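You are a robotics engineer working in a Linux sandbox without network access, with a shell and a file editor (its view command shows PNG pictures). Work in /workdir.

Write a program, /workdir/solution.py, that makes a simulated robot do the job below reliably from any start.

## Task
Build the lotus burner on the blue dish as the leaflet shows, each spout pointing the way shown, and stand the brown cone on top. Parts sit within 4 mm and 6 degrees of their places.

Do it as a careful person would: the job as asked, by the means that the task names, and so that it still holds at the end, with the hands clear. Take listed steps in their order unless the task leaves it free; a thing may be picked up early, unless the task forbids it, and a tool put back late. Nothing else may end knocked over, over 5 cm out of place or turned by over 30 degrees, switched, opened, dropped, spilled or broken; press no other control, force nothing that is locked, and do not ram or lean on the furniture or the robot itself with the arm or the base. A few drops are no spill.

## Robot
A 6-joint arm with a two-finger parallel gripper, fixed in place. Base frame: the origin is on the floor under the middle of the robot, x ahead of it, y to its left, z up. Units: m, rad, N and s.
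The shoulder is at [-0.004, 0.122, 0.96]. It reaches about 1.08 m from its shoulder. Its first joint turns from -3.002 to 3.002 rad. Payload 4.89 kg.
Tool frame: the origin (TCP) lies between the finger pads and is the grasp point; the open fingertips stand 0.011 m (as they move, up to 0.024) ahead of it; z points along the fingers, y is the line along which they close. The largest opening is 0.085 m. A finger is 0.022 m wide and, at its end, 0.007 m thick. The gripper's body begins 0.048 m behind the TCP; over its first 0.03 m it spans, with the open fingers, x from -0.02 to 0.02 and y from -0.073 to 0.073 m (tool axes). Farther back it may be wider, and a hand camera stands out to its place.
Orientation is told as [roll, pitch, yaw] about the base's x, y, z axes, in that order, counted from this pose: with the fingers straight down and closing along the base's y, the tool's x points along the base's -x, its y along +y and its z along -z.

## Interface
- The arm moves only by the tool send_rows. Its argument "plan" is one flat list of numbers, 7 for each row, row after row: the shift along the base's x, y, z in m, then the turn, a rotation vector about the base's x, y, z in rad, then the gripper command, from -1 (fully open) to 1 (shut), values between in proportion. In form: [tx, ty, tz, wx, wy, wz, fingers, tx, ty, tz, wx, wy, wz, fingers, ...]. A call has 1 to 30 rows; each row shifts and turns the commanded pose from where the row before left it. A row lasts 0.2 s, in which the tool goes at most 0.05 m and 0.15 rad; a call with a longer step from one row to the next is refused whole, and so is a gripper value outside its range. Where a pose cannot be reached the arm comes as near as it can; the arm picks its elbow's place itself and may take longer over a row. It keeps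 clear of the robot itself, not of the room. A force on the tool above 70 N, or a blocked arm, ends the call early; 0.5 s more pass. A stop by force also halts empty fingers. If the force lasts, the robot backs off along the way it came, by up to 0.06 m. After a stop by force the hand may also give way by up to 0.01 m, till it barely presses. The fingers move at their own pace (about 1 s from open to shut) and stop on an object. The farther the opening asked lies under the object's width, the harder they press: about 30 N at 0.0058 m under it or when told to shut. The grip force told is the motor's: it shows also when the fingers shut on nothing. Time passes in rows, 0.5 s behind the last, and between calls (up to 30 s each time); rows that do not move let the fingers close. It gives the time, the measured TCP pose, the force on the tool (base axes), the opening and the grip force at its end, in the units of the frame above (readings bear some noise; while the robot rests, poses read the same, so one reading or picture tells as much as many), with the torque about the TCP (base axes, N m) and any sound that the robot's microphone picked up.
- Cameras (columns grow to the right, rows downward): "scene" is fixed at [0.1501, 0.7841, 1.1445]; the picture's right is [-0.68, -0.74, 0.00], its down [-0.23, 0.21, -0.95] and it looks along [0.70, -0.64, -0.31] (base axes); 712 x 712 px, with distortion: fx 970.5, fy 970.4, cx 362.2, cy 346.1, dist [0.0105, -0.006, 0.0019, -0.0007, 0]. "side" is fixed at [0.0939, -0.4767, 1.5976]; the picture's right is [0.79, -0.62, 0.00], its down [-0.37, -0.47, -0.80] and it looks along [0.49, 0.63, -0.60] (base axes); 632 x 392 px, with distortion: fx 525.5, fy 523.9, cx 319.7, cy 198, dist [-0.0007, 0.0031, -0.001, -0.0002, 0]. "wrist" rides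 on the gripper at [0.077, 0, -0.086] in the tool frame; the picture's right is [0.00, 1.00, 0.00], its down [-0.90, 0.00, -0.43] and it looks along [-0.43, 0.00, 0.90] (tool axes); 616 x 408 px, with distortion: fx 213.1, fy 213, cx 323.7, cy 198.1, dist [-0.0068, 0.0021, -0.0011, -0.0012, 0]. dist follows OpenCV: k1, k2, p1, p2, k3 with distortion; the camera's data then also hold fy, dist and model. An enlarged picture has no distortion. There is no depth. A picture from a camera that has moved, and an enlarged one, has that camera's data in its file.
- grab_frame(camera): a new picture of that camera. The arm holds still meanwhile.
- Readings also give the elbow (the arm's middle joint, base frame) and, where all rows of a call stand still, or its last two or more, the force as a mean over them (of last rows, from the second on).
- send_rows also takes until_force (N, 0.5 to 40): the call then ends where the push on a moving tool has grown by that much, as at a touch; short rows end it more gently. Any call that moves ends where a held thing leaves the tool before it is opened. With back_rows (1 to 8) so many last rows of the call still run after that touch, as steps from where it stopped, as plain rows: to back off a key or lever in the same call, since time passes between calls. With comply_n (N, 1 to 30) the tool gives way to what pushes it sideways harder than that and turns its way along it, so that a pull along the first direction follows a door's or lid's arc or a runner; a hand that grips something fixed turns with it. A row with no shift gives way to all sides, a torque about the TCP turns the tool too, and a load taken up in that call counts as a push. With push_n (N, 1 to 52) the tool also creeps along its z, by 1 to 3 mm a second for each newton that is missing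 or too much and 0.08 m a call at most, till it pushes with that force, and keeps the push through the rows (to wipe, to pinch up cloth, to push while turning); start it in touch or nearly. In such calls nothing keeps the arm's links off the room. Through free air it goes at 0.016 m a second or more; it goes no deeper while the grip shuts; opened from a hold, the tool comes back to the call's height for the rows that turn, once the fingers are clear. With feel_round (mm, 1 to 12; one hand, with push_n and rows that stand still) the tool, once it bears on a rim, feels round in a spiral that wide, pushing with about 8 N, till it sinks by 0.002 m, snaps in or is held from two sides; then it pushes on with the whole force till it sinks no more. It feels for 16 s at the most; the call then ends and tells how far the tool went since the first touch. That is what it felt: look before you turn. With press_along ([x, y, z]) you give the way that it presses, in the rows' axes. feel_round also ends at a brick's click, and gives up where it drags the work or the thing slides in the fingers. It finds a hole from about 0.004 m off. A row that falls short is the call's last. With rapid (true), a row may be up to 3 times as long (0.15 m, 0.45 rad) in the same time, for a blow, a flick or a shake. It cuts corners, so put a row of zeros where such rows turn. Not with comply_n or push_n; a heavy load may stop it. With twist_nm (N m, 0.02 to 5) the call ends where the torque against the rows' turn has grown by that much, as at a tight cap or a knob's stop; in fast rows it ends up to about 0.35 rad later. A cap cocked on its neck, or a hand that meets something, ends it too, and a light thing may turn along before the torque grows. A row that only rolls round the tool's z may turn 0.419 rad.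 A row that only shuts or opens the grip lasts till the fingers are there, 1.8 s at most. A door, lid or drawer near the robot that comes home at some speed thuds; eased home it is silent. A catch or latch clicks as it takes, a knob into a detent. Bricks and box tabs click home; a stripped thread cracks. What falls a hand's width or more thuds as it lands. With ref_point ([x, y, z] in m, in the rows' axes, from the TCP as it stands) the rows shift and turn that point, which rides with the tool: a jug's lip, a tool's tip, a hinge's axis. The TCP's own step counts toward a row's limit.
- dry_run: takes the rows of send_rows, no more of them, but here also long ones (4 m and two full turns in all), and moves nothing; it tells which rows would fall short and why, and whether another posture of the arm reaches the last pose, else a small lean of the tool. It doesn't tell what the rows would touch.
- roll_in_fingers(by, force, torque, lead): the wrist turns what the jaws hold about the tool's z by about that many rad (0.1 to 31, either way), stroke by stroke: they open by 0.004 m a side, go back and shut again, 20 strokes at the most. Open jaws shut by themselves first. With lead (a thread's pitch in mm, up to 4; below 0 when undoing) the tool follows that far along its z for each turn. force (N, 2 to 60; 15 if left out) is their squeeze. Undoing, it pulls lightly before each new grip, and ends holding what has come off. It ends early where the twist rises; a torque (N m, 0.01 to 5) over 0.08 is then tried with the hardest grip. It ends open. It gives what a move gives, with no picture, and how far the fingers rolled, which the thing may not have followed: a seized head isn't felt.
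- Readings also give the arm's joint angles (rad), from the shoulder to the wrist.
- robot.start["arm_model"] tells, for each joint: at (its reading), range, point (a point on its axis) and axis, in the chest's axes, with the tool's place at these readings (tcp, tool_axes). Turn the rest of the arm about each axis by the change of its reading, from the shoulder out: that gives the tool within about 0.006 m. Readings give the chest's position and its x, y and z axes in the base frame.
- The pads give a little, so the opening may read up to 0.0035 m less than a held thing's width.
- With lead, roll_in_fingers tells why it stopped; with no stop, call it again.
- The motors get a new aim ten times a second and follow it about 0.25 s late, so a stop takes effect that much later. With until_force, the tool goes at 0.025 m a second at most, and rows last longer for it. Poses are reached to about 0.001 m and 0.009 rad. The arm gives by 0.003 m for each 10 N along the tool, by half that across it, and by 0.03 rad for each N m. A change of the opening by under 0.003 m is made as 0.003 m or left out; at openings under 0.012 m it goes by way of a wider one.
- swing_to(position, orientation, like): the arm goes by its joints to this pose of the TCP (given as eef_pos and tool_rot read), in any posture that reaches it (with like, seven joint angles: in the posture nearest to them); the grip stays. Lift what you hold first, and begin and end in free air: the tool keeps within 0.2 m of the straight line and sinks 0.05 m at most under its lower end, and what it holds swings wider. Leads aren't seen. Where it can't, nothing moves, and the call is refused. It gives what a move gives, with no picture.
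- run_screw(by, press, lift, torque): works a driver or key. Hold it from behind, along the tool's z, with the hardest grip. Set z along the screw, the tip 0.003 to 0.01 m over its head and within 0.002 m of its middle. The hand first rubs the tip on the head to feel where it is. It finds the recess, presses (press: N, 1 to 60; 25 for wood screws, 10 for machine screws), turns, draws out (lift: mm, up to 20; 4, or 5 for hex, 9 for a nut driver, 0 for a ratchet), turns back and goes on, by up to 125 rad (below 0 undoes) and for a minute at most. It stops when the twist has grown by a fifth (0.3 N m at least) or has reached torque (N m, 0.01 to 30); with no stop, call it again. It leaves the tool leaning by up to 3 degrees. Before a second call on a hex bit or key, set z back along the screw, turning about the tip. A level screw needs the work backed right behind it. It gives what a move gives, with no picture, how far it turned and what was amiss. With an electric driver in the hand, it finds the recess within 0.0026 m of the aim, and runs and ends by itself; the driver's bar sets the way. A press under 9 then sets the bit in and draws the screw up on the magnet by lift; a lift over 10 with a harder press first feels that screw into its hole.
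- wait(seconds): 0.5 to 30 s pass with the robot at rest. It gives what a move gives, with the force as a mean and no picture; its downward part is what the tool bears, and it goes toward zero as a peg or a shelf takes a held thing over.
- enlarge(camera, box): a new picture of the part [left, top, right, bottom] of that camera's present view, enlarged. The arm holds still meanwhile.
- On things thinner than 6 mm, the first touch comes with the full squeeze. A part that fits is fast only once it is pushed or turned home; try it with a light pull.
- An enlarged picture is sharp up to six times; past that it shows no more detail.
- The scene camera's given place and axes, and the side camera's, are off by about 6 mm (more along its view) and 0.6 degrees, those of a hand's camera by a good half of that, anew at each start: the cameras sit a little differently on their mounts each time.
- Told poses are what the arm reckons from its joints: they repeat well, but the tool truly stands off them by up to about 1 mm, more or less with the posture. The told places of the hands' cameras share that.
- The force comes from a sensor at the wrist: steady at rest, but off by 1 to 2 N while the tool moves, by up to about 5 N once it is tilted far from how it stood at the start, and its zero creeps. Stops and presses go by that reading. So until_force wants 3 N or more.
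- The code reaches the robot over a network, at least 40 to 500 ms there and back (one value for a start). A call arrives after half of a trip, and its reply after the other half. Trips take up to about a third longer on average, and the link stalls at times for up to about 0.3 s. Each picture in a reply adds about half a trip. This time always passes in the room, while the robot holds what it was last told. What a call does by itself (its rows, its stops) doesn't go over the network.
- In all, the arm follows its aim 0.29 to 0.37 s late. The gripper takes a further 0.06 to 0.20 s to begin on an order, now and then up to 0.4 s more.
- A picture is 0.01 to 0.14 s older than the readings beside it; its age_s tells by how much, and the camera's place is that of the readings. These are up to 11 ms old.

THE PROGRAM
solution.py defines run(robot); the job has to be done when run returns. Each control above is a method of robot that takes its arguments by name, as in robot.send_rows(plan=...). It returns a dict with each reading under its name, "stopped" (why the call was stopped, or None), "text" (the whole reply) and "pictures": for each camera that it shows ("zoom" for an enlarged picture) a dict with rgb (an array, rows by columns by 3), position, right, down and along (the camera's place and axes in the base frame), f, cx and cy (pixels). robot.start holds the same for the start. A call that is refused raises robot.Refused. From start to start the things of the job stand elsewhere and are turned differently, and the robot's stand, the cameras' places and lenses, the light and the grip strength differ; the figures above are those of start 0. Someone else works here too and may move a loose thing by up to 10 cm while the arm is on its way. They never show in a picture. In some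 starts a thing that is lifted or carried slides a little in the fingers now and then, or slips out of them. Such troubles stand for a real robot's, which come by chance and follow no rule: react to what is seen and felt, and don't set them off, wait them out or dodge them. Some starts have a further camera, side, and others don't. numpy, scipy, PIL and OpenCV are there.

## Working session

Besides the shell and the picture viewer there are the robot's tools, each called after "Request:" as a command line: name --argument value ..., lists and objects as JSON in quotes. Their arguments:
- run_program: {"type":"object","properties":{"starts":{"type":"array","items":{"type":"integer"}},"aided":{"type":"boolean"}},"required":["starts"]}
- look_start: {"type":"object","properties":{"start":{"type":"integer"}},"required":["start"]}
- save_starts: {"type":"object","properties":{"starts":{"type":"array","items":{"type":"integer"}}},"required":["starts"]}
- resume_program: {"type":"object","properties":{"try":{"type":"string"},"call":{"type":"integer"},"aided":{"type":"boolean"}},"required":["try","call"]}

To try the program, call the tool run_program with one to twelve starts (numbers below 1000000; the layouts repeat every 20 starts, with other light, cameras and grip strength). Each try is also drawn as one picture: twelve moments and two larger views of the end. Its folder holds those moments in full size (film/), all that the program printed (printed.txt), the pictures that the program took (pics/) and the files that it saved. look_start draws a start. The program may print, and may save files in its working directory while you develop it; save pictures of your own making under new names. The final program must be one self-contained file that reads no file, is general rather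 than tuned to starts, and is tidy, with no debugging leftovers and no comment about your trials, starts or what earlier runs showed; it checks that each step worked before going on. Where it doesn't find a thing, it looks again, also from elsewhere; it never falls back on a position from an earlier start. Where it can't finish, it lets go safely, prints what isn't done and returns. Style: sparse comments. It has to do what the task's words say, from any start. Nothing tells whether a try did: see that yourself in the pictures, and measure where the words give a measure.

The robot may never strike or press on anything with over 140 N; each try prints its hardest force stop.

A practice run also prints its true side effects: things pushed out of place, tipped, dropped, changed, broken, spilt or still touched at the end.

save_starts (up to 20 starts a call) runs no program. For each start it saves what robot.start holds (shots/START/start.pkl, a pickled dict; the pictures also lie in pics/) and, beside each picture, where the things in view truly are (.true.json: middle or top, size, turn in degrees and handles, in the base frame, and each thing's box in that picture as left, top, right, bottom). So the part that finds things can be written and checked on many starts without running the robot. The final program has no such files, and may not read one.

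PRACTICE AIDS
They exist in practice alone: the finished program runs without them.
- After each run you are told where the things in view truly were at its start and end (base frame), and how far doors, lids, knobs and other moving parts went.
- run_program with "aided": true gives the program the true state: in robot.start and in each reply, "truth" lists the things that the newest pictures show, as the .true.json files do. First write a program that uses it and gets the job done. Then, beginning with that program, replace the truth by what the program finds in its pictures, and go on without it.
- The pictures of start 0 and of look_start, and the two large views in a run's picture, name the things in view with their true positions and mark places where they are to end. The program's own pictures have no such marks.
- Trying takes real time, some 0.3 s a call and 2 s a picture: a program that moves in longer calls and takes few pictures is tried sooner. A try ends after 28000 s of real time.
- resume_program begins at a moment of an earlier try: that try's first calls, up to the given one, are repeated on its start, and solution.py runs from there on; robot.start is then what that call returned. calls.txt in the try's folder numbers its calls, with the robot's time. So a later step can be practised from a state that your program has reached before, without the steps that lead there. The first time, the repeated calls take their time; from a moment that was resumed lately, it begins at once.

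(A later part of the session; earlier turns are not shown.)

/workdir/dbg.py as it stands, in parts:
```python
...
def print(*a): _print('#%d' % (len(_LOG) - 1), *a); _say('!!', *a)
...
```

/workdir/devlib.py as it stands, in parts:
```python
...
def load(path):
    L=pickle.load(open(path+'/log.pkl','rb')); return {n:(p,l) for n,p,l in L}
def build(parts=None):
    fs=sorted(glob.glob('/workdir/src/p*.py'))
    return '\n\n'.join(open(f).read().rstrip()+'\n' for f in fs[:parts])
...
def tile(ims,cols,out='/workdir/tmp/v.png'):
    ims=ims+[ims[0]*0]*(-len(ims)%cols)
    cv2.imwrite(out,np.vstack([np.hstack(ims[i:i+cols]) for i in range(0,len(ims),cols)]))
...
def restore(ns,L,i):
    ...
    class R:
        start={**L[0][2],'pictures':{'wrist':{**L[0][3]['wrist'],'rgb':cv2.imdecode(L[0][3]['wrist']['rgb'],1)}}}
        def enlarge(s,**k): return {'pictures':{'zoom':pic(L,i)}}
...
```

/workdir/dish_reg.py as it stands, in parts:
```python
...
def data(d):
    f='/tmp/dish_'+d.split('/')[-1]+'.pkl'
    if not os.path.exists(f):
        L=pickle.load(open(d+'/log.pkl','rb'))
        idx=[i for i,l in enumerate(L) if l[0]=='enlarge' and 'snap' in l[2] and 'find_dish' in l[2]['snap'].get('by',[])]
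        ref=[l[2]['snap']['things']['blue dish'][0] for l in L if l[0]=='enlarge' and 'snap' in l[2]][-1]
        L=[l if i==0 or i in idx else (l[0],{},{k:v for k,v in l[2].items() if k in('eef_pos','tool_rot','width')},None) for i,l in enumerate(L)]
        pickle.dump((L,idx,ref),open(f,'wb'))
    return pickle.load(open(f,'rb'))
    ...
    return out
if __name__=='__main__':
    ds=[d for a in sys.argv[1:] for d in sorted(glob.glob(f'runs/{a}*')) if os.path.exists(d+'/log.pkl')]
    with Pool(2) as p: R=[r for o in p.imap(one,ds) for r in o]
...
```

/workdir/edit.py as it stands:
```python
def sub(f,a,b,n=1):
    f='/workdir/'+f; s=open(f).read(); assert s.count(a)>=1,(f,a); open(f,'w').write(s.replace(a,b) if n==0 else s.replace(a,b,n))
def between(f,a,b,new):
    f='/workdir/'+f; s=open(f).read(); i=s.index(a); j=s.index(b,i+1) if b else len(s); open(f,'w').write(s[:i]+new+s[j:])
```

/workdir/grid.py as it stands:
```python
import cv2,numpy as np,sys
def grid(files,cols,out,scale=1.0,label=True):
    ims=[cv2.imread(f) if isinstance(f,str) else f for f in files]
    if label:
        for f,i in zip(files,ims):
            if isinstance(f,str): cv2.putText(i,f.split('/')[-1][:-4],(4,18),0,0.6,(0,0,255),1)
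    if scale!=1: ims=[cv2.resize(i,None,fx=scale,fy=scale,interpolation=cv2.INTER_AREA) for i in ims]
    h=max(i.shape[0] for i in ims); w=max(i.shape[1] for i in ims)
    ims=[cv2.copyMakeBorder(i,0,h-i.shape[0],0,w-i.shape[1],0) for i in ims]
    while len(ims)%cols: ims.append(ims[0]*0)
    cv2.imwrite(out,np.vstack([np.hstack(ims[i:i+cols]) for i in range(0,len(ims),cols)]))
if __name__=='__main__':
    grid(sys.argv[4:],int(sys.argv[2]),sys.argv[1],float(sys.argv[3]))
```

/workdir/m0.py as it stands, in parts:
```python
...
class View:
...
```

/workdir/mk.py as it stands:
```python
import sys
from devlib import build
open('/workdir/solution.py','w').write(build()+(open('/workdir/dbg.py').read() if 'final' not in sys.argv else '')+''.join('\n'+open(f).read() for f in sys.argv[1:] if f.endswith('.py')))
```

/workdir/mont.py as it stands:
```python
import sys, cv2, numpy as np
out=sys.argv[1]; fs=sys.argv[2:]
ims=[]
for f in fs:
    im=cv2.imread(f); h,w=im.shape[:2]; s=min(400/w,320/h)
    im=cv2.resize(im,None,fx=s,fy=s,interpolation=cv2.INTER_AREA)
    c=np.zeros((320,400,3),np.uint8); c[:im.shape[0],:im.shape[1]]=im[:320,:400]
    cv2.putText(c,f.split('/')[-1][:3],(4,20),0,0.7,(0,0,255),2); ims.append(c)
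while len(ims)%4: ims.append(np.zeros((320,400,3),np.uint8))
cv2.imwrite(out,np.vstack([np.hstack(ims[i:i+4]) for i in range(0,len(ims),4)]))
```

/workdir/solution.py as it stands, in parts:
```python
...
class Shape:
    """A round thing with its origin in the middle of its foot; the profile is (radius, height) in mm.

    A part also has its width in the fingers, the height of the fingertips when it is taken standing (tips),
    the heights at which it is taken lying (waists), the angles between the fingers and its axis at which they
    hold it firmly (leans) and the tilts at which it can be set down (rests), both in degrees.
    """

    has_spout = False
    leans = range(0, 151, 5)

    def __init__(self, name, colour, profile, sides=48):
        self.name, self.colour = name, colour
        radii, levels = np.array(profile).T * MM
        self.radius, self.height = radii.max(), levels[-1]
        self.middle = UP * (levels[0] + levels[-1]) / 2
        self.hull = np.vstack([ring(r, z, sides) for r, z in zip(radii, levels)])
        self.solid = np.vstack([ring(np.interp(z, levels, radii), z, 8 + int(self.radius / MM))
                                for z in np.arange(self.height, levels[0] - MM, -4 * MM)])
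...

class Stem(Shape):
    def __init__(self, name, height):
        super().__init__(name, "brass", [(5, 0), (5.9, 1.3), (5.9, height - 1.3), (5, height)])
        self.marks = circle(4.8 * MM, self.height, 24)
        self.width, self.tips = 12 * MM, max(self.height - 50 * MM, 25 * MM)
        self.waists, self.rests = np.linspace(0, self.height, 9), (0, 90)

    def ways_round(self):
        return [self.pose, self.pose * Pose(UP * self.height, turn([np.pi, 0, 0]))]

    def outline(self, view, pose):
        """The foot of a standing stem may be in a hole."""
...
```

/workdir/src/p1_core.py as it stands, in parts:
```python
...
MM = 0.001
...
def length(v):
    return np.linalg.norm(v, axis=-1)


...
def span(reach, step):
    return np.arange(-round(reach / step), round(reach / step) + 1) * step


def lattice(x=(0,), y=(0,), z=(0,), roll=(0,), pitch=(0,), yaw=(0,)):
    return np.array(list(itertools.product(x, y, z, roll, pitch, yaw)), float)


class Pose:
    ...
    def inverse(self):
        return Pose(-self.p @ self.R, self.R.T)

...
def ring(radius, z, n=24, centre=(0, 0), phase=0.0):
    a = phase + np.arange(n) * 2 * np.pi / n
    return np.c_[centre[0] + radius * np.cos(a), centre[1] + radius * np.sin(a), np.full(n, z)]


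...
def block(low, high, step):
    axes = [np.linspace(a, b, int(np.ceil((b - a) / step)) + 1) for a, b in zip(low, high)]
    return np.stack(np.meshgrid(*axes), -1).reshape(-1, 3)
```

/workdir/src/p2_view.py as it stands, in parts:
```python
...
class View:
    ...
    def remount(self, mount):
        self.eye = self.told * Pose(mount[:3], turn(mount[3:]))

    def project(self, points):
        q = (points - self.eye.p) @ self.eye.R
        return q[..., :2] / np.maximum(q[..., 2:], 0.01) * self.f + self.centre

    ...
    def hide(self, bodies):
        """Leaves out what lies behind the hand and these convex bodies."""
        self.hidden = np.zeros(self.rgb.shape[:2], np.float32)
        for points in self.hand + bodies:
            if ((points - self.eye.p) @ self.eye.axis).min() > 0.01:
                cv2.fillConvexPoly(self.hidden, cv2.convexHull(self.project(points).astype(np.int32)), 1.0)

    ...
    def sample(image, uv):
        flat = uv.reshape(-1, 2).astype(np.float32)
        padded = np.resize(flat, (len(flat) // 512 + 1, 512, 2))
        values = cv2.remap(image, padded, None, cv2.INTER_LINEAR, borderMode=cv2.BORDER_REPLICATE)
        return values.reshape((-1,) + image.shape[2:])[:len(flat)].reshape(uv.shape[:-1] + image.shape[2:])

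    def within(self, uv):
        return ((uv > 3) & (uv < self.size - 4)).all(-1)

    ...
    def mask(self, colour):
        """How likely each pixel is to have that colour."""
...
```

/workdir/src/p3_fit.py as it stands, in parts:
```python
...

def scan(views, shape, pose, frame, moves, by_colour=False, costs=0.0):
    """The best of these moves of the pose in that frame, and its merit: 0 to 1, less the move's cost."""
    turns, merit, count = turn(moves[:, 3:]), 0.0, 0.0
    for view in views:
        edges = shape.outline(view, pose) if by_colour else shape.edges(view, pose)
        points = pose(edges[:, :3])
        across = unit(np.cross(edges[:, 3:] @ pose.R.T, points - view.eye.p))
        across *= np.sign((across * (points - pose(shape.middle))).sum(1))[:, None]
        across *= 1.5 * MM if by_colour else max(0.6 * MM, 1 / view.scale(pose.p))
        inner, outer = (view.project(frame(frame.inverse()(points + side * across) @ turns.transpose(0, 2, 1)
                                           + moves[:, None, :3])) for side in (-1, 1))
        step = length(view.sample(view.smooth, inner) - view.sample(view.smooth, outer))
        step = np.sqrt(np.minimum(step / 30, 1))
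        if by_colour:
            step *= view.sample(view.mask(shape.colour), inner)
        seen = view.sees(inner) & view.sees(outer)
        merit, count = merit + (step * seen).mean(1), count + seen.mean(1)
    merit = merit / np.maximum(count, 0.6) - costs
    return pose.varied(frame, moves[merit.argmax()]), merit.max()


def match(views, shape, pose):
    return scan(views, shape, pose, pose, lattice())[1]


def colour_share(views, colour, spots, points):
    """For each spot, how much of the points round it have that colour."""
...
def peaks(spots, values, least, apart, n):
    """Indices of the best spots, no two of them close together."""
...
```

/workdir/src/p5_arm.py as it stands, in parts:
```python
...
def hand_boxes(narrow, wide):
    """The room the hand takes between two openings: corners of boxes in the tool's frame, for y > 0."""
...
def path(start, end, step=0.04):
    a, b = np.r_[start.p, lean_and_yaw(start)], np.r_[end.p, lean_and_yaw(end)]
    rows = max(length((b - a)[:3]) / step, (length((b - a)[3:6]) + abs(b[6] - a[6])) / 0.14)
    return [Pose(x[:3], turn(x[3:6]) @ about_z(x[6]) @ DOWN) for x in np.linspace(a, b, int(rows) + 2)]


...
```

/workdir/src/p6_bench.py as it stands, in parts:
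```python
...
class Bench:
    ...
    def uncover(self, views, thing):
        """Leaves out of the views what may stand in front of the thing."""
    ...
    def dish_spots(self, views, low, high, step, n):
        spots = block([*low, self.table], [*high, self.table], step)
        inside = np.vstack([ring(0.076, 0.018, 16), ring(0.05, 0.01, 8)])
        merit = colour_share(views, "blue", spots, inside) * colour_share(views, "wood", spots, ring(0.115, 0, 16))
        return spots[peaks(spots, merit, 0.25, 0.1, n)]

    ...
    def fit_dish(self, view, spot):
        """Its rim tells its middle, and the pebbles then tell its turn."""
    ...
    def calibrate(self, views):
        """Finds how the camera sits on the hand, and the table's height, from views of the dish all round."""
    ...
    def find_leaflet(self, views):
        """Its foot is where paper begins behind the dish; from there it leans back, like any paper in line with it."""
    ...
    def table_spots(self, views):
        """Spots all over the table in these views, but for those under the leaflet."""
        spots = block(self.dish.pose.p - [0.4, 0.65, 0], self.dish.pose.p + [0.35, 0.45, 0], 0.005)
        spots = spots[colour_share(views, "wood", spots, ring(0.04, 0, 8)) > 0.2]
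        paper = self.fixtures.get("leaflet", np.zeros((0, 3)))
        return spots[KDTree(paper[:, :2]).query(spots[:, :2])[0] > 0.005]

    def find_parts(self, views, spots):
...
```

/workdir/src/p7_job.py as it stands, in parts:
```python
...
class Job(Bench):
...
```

```bash
cd /workdir && cp solution.py final_v2.py && cat > measure.py <<'E'
import numpy as np
# dish x y turn | short | green x y turn | medium | yellow x y turn | long | pink x y turn | cone   (mm, deg)
T='''7312 705 210 -90 695 206 690 208 162 734 180 729 183 146 739 227 739 221 -96 740 226
7313 756 90 -92 745 86 740 88 160 783 59 779 62 144 790 106 789 100 -99 790 106
7314 655 272 -85 645 267 640 268 167 686 244 681 247 152 687 291 687 286 -91 688 292
7315 656 208 -89 646 203 641 205 164 686 178 681 181 148 690 226 689 220 -95 690 227
7316 685 245 -87 675 241 670 242 166 715 217 711 220 150 718 264 717 258 -93 717 265
7317 720 190 -92 710 187 705 188 160 748 159 743 162 145 754 206 754 200 -98 755 205
7318 785 185 -90 775 180 769 182 162 814 155 810 158 147 819 202 818 196 -95 819 203
7319 795 271 -91 785 268 780 269 162 824 241 820 244 146 829 288 829 283 -97 829 288
7300 726 257 -89 716 252 711 254 163 755 227 751 231 148 760 274 759 269 -95 760 274
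7301 692 301 -85 682 296 677 298 167 723 274 718 276 151 724 321 724 315 -91 724 320
48302 795 229 -90 785 225 780 227 162 824 199 819 202 147 829 246 829 240 -95 829 246
48303 701 173 -87 691 168 685 170 165 731 144 727 147 149 734 191 734 186 -93 734 192
48304 659 229 -88 650 225 644 226 165 690 200 685 203 149 693 247 692 242 -94 692 247
48305 818 141 -92 809 137 803 139 161 847 110 842 113 145 853 157 852 151 -98 852 157
48306 784 11 -96 774 8 769 10 156 810 -22 806 -19 141 820 24 818 19 -102 820 23
48307 795 284 -85 786 279 780 280 167 827 257 822 260 152 827 304 827 299 -90 827 305
48308 778 164 -95 768 161 763 163 157 805 132 800 136 141 813 179 812 173 -101 813 178
48309 816 255 -90 806 251 801 253 162 845 225 841 228 147 850 272 849 267 -96 849 272
48310 768 318 -85 758 312 753 314 168 800 290 795 293 152 800 338 800 332 -90 800 338
48311 726 187 -90 716 183 711 184 162 755 157 751 159 147 760 204 760 198 -96 760 203'''
S=np.array([(4,-10),(30,29),(-17,34)]); A=[-108,-123.7,-6.1]; W=[]
for l in T.split('\n'):
    n,x,y,a,*r=map(float,l.split()); c,s=np.cos(np.radians(a)),np.sin(np.radians(a)); R=np.array([[c,-s],[s,c]]); e=[];t=[]
    for k in range(3):
        g=R@S[k]+[x,y]; q=r[5*k:5*k+5]; b=np.radians(a+A[k])
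        e+=[np.hypot(*(q[:2]-g)),np.hypot(*(q[2:4]-g-5.5*np.array([np.cos(b),np.sin(b)])))]; t.append(abs((q[4]-a-A[k]+180)%360-180))
    e.append(np.hypot(*(r[15:]-g))); W.append((max(e),max(t)))
print('worst mm, deg',np.max(W,0))
E
python3 measure.py; for s in 48302 48306 48311; do echo $s; python3 - <<E
import glob,json
print(' '.join(f"{f.split('/')[-1][:3]}:{p['position'][2]*100:.0f}/{p['f']:.0f}" for f in sorted(glob.glob('runs/028_start$s/pics/*_zoom.json')) for p in [json.load(open(f))]))
E
done
```

```text
worst mm, deg [1.63666388 1.1       ]
48302
005:111/331 007:111/331 009:111/331 012:111/331 014:111/331 016:96/993 019:98/722 022:98/710 024:98/710 031:92/1324 032:92/220 035:90/1134 038:88/928 045:93/948 047:95/571 048:95/948 050:95/959 054:91/948 066:93/1304 072:96/1135 073:96/220 076:94/970 079:88/580 086:94/592 088:98/589 089:98/592 092:98/597 096:92/592 106:96/1135 112:99/1028 113:99/220 117:97/892 119:92/545 128:97/545 131:105/715 132:105/548 134:105/548 139:95/548 148:100/1040 154:90/687 155:90/220 158:88/614 160:85/527 169:91/541 172:102/766 173:102/1458 174:102/544 176:102/548 181:91/544 189:94/687 194:90/753 195:90/220 200:88/676 202:85/580 210:91/597 213:102/641 214:102/1458 215:102/597 217:103/614 220:96/610 228:98/752 233:90/839 234:90/220 239:111/331 241:111/331 243:111/331 245:111/331 247:111/331 250:111/1325 252:111/1135 254:111/1182 257:98/971 259:94/1135 261:94/1150 263:94/1149 269:90/816 270:90/220 273:88/733 275:86/622 281:91/632 288:90/816 294:90/794 295:90/220 298:88/715 300:86/609 308:91/623 310:102/704 311:102/1458 312:102/627 314:103/623 321:99/623 328:101/802 333:91/1249 334:91/220 341:89/1092 343:87/872 348:92/890 350:105/765 351:105/809 352:105/881 354:105/873 359:101/872 366:104/1249 368:105/808 369:105/939 370:105/1017 371:105/1027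 372:105/1284 375:111/331
48306
005:111/331 007:111/331 010:111/331 012:111/331 015:111/331 017:101/773 020:96/1004 022:99/716 025:99/704 027:99/716 034:92/1249 035:92/220 042:90/1065 044:88/864 054:93/881 056:95/517 057:95/890 060:94/890 063:91/890 072:93/1231 078:95/1065 079:95/220 083:94/920 085:88/527 092:94/534 095:98/710 096:98/537 099:98/537 104:92/534 113:96/1066 119:99/981 120:99/220 123:97/840 126:92/486 131:97/503 134:105/832 135:105/500 137:105/503 143:95/503 152:100/993 158:90/646 162:111/331 164:111/331 167:111/331 169:111/331 171:111/331 174:104/970 176:104/1078 178:104/1078 181:94/1078 183:94/1092 189:90/646 190:90/220 194:88/577 196:85/497 203:91/506 205:102/734 206:102/1456 207:102/509 209:102/506 217:91/509 225:94/651 230:90/709 231:90/220 238:88/636 240:85/547 248:91/551 251:102/606 252:102/1456 253:102/551 255:102/551 258:95/551 266:97/715 271:90/753 272:90/220 277:88/676 280:86/569 288:91/577 291:102/676 292:102/1456 293:102/581 296:102/581 299:99/581 306:101/759 312:91/1180 313:91/220 316:89/1028 318:87/807 326:92/823 328:105/726 329:105/767 330:105/815 333:105/815 336:102/831 344:104/1182 346:104/773 347:104/891 348:104/961 349:104/992 350:104/1214 354:111/331
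48311
004:111/331 007:111/331 009:111/331 012:111/331 014:111/331 017:100/773 019:95/1004 022:98/716 024:98/710 027:98/716 030:111/331 032:111/331 035:111/331 037:111/331 040:111/331 042:111/331 045:101/1458 047:101/1458 050:101/1458 055:111/331 057:111/331 060:111/331 062:111/331 065:111/331 068:111/331 070:111/331 072:111/331 075:111/331 077:111/331 079:111/331 082:101/1458 085:101/1458 087:101/1458 090:97/849 092:93/970 095:93/970 097:93/981 103:92/1364 104:92/220 107:90/1195 110:88/992 117:93/1003 120:95/560 121:95/1003 123:95/1039 126:91/1027 140:93/1365 145:96/1197 146:96/220 151:94/1027 153:88/627 159:94/640 161:98/753 162:98/636 164:98/640 168:92/640 179:96/1180 184:99/1092 185:99/220 189:97/940 192:92/570 197:98/593 199:105/882 200:105/593 202:105/593 207:96/589 216:100/1065 223:90/733 224:90/220 229:88/656 231:86/569 236:91/584 239:102/794 240:102/1458 241:102/584 243:103/593 248:92/593 258:94/733 263:90/772 265:90/220 267:90/779 268:90/220 271:88/698 273:86/600 278:91/618 281:102/651 282:102/1456 283:102/622 285:103/632 288:97/656 299:99/786 304:90/840 305:90/220 308:88/753 310:86/650 316:91/660 318:102/752 319:102/1458 320:102/670 322:102/665 325:99/665 333:101/847 338:91/1305 339:91/220 342:89/1134 344:87/908 350:92/960 352:105/823 353:105/865 354:105/960 356:105/969 359:102/960 370:104/1304 372:105/824 373:105/960 374:105/1029 375:105/1065 376:105/1324 379:111/331
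```

```bash
cd /workdir && A=runs/028_start48311/pics; B=runs/028_start48302/pics; C=runs/028_start48306/pics; python3 mont.py m1.png $A/{004,014,040,055,090,092}_zoom.png $C/{158,181}_zoom.png $B/{005,233,234,239,257,281,288,294}_zoom.png
```

```text
(no output)
```

View /workdir/m1.png

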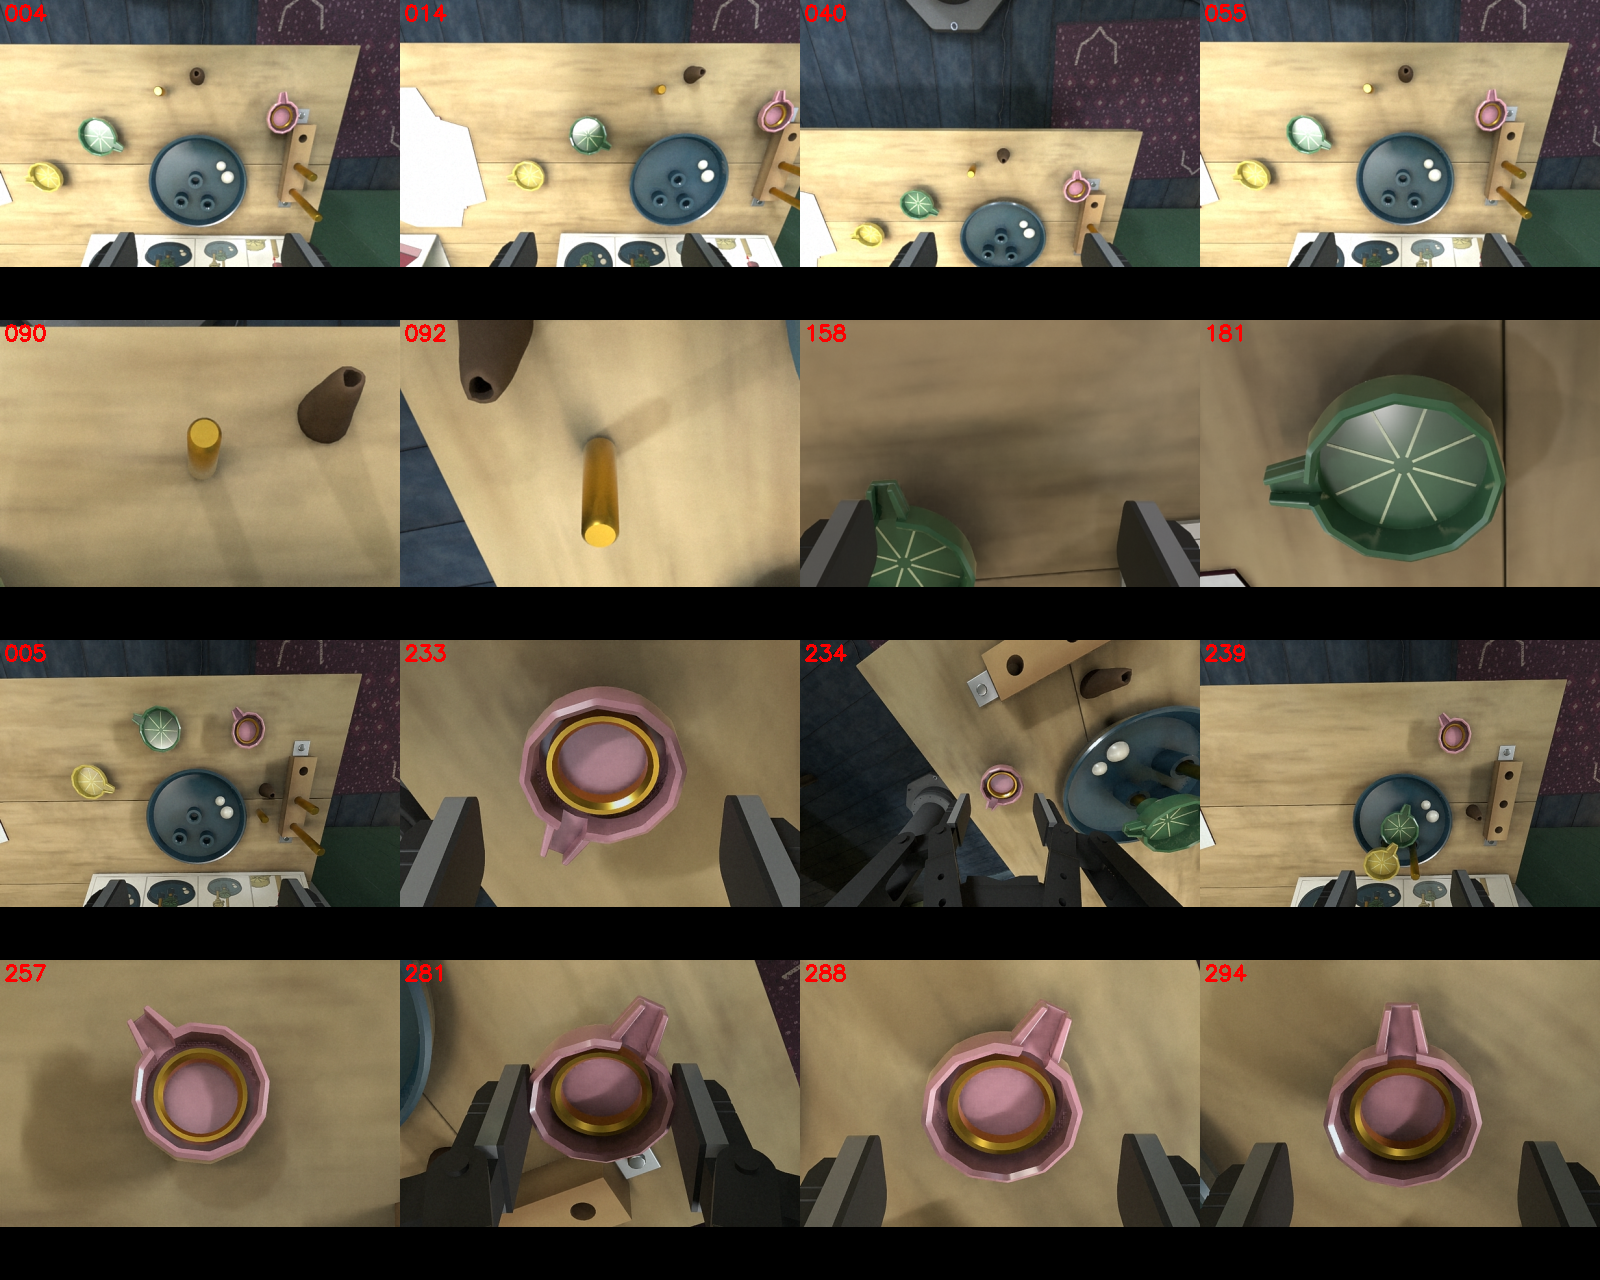

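```bash
cd /workdir && cat > surv.py <<'E'
import json, sys, glob, pickle, os, numpy as np, cv2
from devlib import build, draw, tile
from multiprocessing import Pool
np.set_printoptions(suppress=True,linewidth=170,precision=2)
exec(build())
def load(f):
    p=json.load(open(f)); p['rgb']=cv2.imread(f[:-4]+'png')[:,:,::-1]; return p
def setup(d):
    """Job after calibration, first five overviews, further overviews."""
    class R: start={'eef_pos':[0.4362,0.3465,0.9947],'tool_rot':[0,0,0],'width':0.085,'pictures':{'wrist':load(d+'/pics/000_wrist.json')}}
    fs=sorted(glob.glob(d+'/pics/*_zoom.json'))[:22]; P=[json.load(open(f)) for f in fs]
    wide=[abs(p['f']-331)<12 for p in P]; a=wide.index(False); b=a
    while not wide[b] and abs(P[b+1]['f']-220)>8 and b<a+5 and P[b]['f']<1100: b+=1
    c=b
    while c<len(P) and wide[c] and c<b+6: c+=1
    V=[View(load(f)) for f in fs[:c]]; j=Job(R())
    cam=Pose([0.077,0,-0.086],np.array([[0,1,0],[-0.9027,0,-0.4303],[-0.4303,0,0.9027]]).T)
    for v in V:
        tool=v.told*cam.inverse()
        for low, high in hand_boxes(0.085,0.085)[:4]:
            corners = block([0, low[1] + MM, low[2]], high + MM, 1.0); v.hand += [tool(corners), tool(corners * [1, -1, 1])]
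        v.hide([])
    f='/tmp/surv_'+d.split('/')[-1]+'.pkl'
    if not os.path.exists(f):
        v=V[a-5]; g=v.eye.p+[0.13,0,0]; j.fit_dish(v,j.dish_spots([v],g[:2]-0.25,g[:2]+0.25,0.005,1)[0])
        it=V[a:b]; j.face=lambda *a: bool(it); j.arm.close_up=lambda *a: it.pop(0)
        j.calibrate(V[a-5:a]); pickle.dump((j.dish.pose.p,j.dish.pose.R,j.arm.mount),open(f,'wb'))
    p,Rm,m=pickle.load(open(f,'rb')); j.dish.pose=Pose(p,Rm); j.table=p[2]; j.calibrated=True; j.arm.mount=m
    for v in V: v.remount(m)
    j.find_leaflet(V[a-5:a])
    return j,V[a-5:a],V[b:c]
E
cat > s1.py <<'E'
from surv import *
for d in ('runs/028_start48311','runs/026_start1211'):
  j,V,X=setup(d)
  for views in (V,V+X):
    for p in j.parts: p.pose=None
    spots=j.table_spots(views); j.find_parts(views,spots); print([p.name for p in j.parts if p.pose is None])
    part=j.parts[0]; part.pose=None; j.uncover(views,part); t=np.array([0.582,0.134,j.table])
    near=spots[length(spots-t)<0.008]
    print(len(near),'blob',colour_share(views,'brass',near,part.core).max(initial=0),[round(float(colour_share([v],'brass',t[None],part.core)[0]),2) for v in views])
    pose,m=scan(views,part,Pose(t),Pose(t),lattice(span(7*MM,MM),span(7*MM,MM)),True); print(pose.p,m,[round(float(scan([v],part,pose,pose,lattice(),True)[1]),2) for v in views],[round(float(match([v],part,pose)),2) for v in views])
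  if '48311' in d:
    ims=[]
    for v in V+X:
        u=v.project(t+[0,0,0.023])
        if v.within(u):
            for im in (v.rgb[:,:,::-1].astype(np.uint8),np.dstack([v.mask('brass')*255]*3).astype(np.uint8)):
                ims.append(cv2.resize(cv2.getRectSubPix(np.ascontiguousarray(im),(64,64),tuple(u)),(256,256),interpolation=cv2.INTER_NEAREST))
    tile(ims,6)
E
python3 s1.py
```

```text
['short stem']
8 blob 0.8299746624259062 [0.0, 0.6, 0.29, 0.99, 1.0]
[0.58 0.13 0.74] 0.5453082919120789 [0.0, 0.28, 0.0, 0.91, 0.98] [0.75, 0.82, 0.0, 0.98, 0.98]
['short stem']
8 blob 0.8509819474938798 [0.0, 0.6, 0.29, 0.99, 1.0, 0.0, 0.0, 0.0, 1.0, 0.55, 0.8]
[0.58 0.13 0.74] 0.5312823908669608 [0.03, 0.32, 0.0, 0.84, 0.99, 0.0, 0.0, 0.0, 0.89, 0.25, 0.4] [0.87, 0.95, 0.0, 1.0, 1.0, 0.0, 0.0, 0.0, 0.98, 0.88, 0.97]
['short stem']
8 blob 0.8599620912133195 [0.15, 0.71, 0.0, 0.97, 1.0]
[0.58 0.13 0.74] 0.5559659004211426 [0.08, 0.4, 0.0, 0.76, 0.98] [0.99, 0.99, 0.0, 0.97, 0.98]
[]
8 blob 0.8853852580970443 [0.15, 0.71, 0.0, 0.97, 1.0, 0.0, 0.0, 0.0, 1.0, 0.65, 0.93]
[0.58 0.13 0.74] 0.6245559964861188 [0.09, 0.34, 0.0, 0.75, 0.96, 0.0, 0.0, 0.0, 0.92, 0.48, 0.84] [0.96, 0.99, 0.0, 0.96, 0.97, 0.0, 0.0, 0.0, 0.98, 0.99, 0.99]
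```

View /workdir/tmp/v.png

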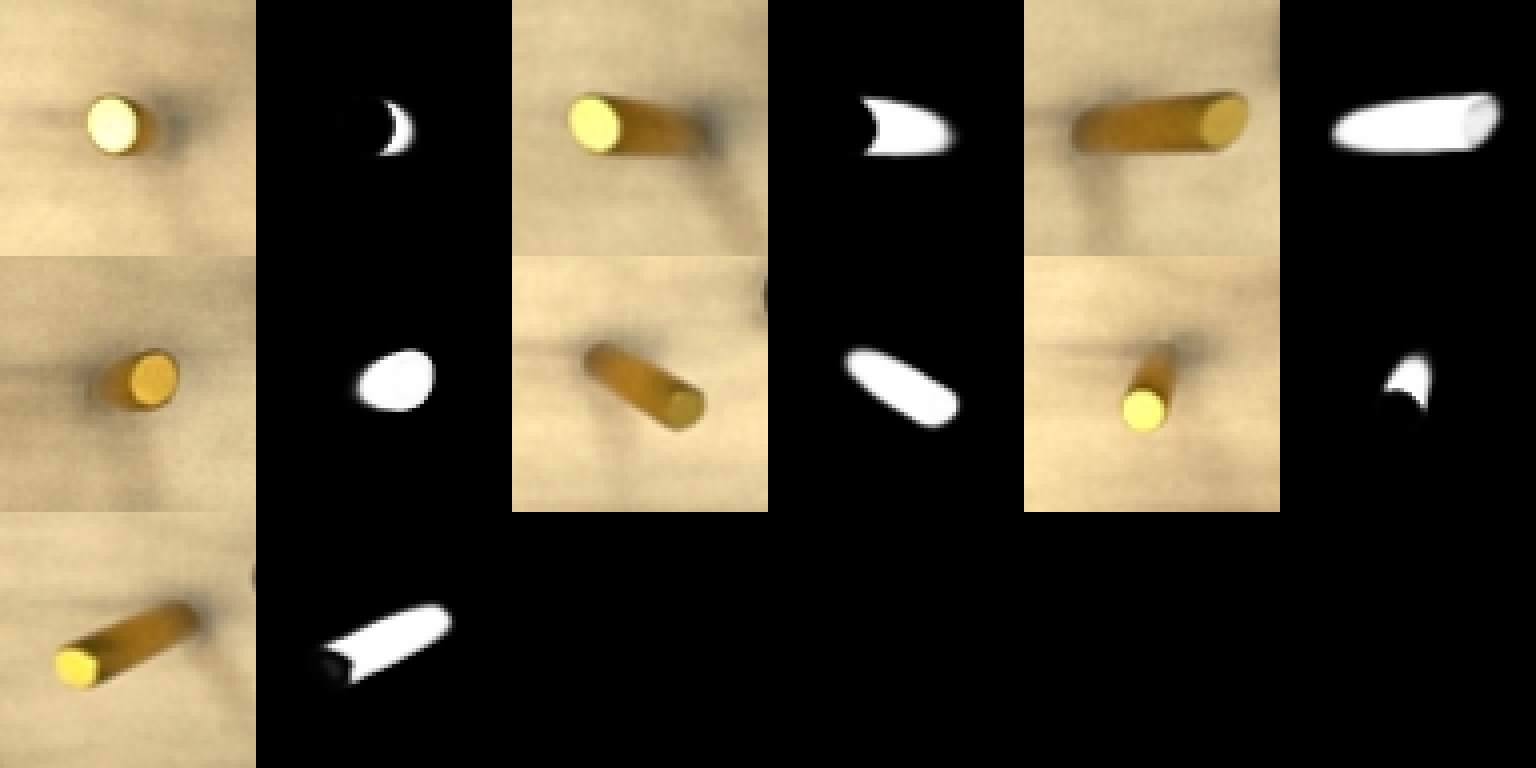

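```bash
cd /workdir && grep -n "step \*= view.sample(view.mask" src/*.py && cat > s2.py <<'E'
import surv
from surv import *
SRC=build()
OLD="step *= view.sample(view.mask(shape.colour), inner)"
NEW="step *= np.maximum(view.sample(view.mask(shape.colour), inner), view.sample(view.rgb, inner)[..., 0] > 245)"
def make(new):
    s=SRC[SRC.index('def scan('):SRC.index('def match(')]; ns=dict(vars(surv)); exec(s.replace(OLD,NEW) if new else s,ns); return ns['scan']
SC=[make(0),make(1)]
def one(d):
    cv2.setNumThreads(1)
    try: j,views,X=setup(d)
    except Exception as e: return d,repr(e)
    spots=j.table_spots(views); out={}
    for part in sorted(j.parts,key=lambda p:-p.height):
        j.uncover(views,part); halo = ring(part.radius + 12 * MM, 0.8 * part.height, 8)
        blobs = colour_share(views, part.colour, spots, part.core); near = spots[blobs > 0.25]
        blobs = blobs[blobs > 0.25] - 0.7 * colour_share(views, part.colour, near, halo)
        moves = lattice(span(7 * MM, MM), span(7 * MM, MM)); r=[];ps=[]
        for sc in SC:
            tries=[sc(views, part, Pose(s), Pose(s), moves, True) for s in near[peaks(near, blobs, 0.15, 0.012, 8)]]
            pose,m=max(tries,key=lambda t:t[1]); r+=[m,max([t[1] for t in tries if length(t[0].p-pose.p)>0.008]+[0])]; ps.append(pose.p)
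        part.pose=pose; out[part.name]=r+[length(ps[0]-ps[1])*1000]
    return d,out
if __name__=='__main__':
    ds=[d for a in sys.argv[1:] for d in sorted(glob.glob(f'runs/{a}*'))]
    with Pool(2) as p: R=p.map(one,ds,1)
    print([r for r in R if isinstance(r[1],str)]); R=[r for r in R if not isinstance(r[1],str)]; print(len(R))
    for n in R[0][1]:
        a=np.array([r[1][n] for r in R]); print(n,'| old best',np.sort(a[:,0])[:5],'false',np.sort(a[:,1])[-3:],'| new best',np.sort(a[:,2])[:5],'false',np.sort(a[:,3])[-3:],'moved',a[:,4].max().round(1))
E
time python3 s2.py 020 024 026 027 028
```

```text
src/p3_fit.py:55:            step *= view.sample(view.mask(shape.colour), inner)
[]
56
long stem | old best [0.84 0.86 0.86 0.86 0.87] false [0.51 0.52 0.55] | new best [0.84 0.86 0.86 0.86 0.87] false [0.51 0.52 0.55] moved 0.0
medium stem | old best [0.91 0.92 0.92 0.92 0.92] false [0.49 0.49 0.5 ] | new best [0.91 0.92 0.92 0.92 0.93] false [0.49 0.49 0.5 ] moved 1.0
short stem | old best [0.54 0.55 0.56 0.65 0.67] false [0.44 0.49 0.57] | new best [0.65 0.74 0.76 0.8  0.81] false [0.44 0.49 0.57] moved 2.0
brown cone | old best [0.75 0.78 0.84 0.85 0.85] false [0.49 0.5  0.54] | new best [0.75 0.78 0.84 0.85 0.85] false [0.49 0.5  0.54] moved 0.0
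green bowl | old best [0.71 0.71 0.78 0.78 0.78] false [0.47 0.49 0.5 ] | new best [0.71 0.72 0.78 0.78 0.78] false [0.47 0.49 0.51] moved 1.0
yellow bowl | old best [0.71 0.72 0.73 0.75 0.75] false [0.52 0.53 0.59] | new best [0.72 0.72 0.74 0.75 0.75] false [0.53 0.54 0.59] moved 1.4
pink bowl | old best [0.76 0.79 0.79 0.81 0.82] false [0.47 0.62 0.69] | new best [0.76 0.79 0.79 0.81 0.82] false [0.47 0.62 0.69] moved 1.4
real	6m28.716s
user	11m29.688s
sys	1m2.063s
```

```bash
cd /workdir && F=$(grep -l "^class Stem" src/*.py) && G=$(grep -l "^class Shape" src/*.py) && python3 - <<E
from edit import *
sub('src/p3_fit.py','''            step *= view.sample(view.mask(shape.colour), inner)
''','''            glare = shape.shiny and view.sample(view.rgb, inner)[..., 0] > 245
            step *= np.maximum(view.sample(view.mask(shape.colour), inner), glare)
''')
sub('$G','''    has_spout = False
''','''    has_spout = False
    shiny = False
''')
sub('$F','''class Stem(Shape):
''','''class Stem(Shape):
    shiny = True

''')
E
python3 mk.py final && diff final_v2.py solution.py; python3 s1.py | cut -c1-120
```

```text
294c294,295
<             step *= view.sample(view.mask(shape.colour), inner)
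---
>             glare = shape.shiny and view.sample(view.rgb, inner)[..., 0] > 245
>             step *= np.maximum(view.sample(view.mask(shape.colour), inner), glare)
388a390
>     shiny = False
490a493,494
>     shiny = True
> 
[]
8 blob 0.8299746624259062 [0.0, 0.6, 0.29, 0.99, 1.0]
[0.58 0.13 0.74] 0.9013189673423767 [0.89, 0.89, 0.0, 0.84, 0.99] [0.87, 0.95, 0.0, 1.0, 1.0]
[]
8 blob 0.8509819474938798 [0.0, 0.6, 0.29, 0.99, 1.0, 0.0, 0.0, 0.0, 1.0, 0.55, 0.8]
[0.58 0.13 0.74] 0.8716225624084473 [0.89, 0.89, 0.0, 0.84, 0.99, 0.0, 0.0, 0.0, 0.89, 0.78, 0.83] [0.87, 0.95, 0.0, 1.0
[]
8 blob 0.8599620912133195 [0.15, 0.71, 0.0, 0.97, 1.0]
[0.58 0.14 0.74] 0.7325677871704102 [0.64, 0.75, 0.0, 0.64, 0.88] [0.99, 1.0, 0.0, 0.96, 0.98]
[]
8 blob 0.8853852580970443 [0.15, 0.71, 0.0, 0.97, 1.0, 0.0, 0.0, 0.0, 1.0, 0.65, 0.93]
[0.58 0.14 0.74] 0.743908200945173 [0.59, 0.68, 0.0, 0.64, 0.88, 0.0, 0.0, 0.0, 0.69, 0.76, 0.95] [0.98, 1.0, 0.0, 0.95,
```

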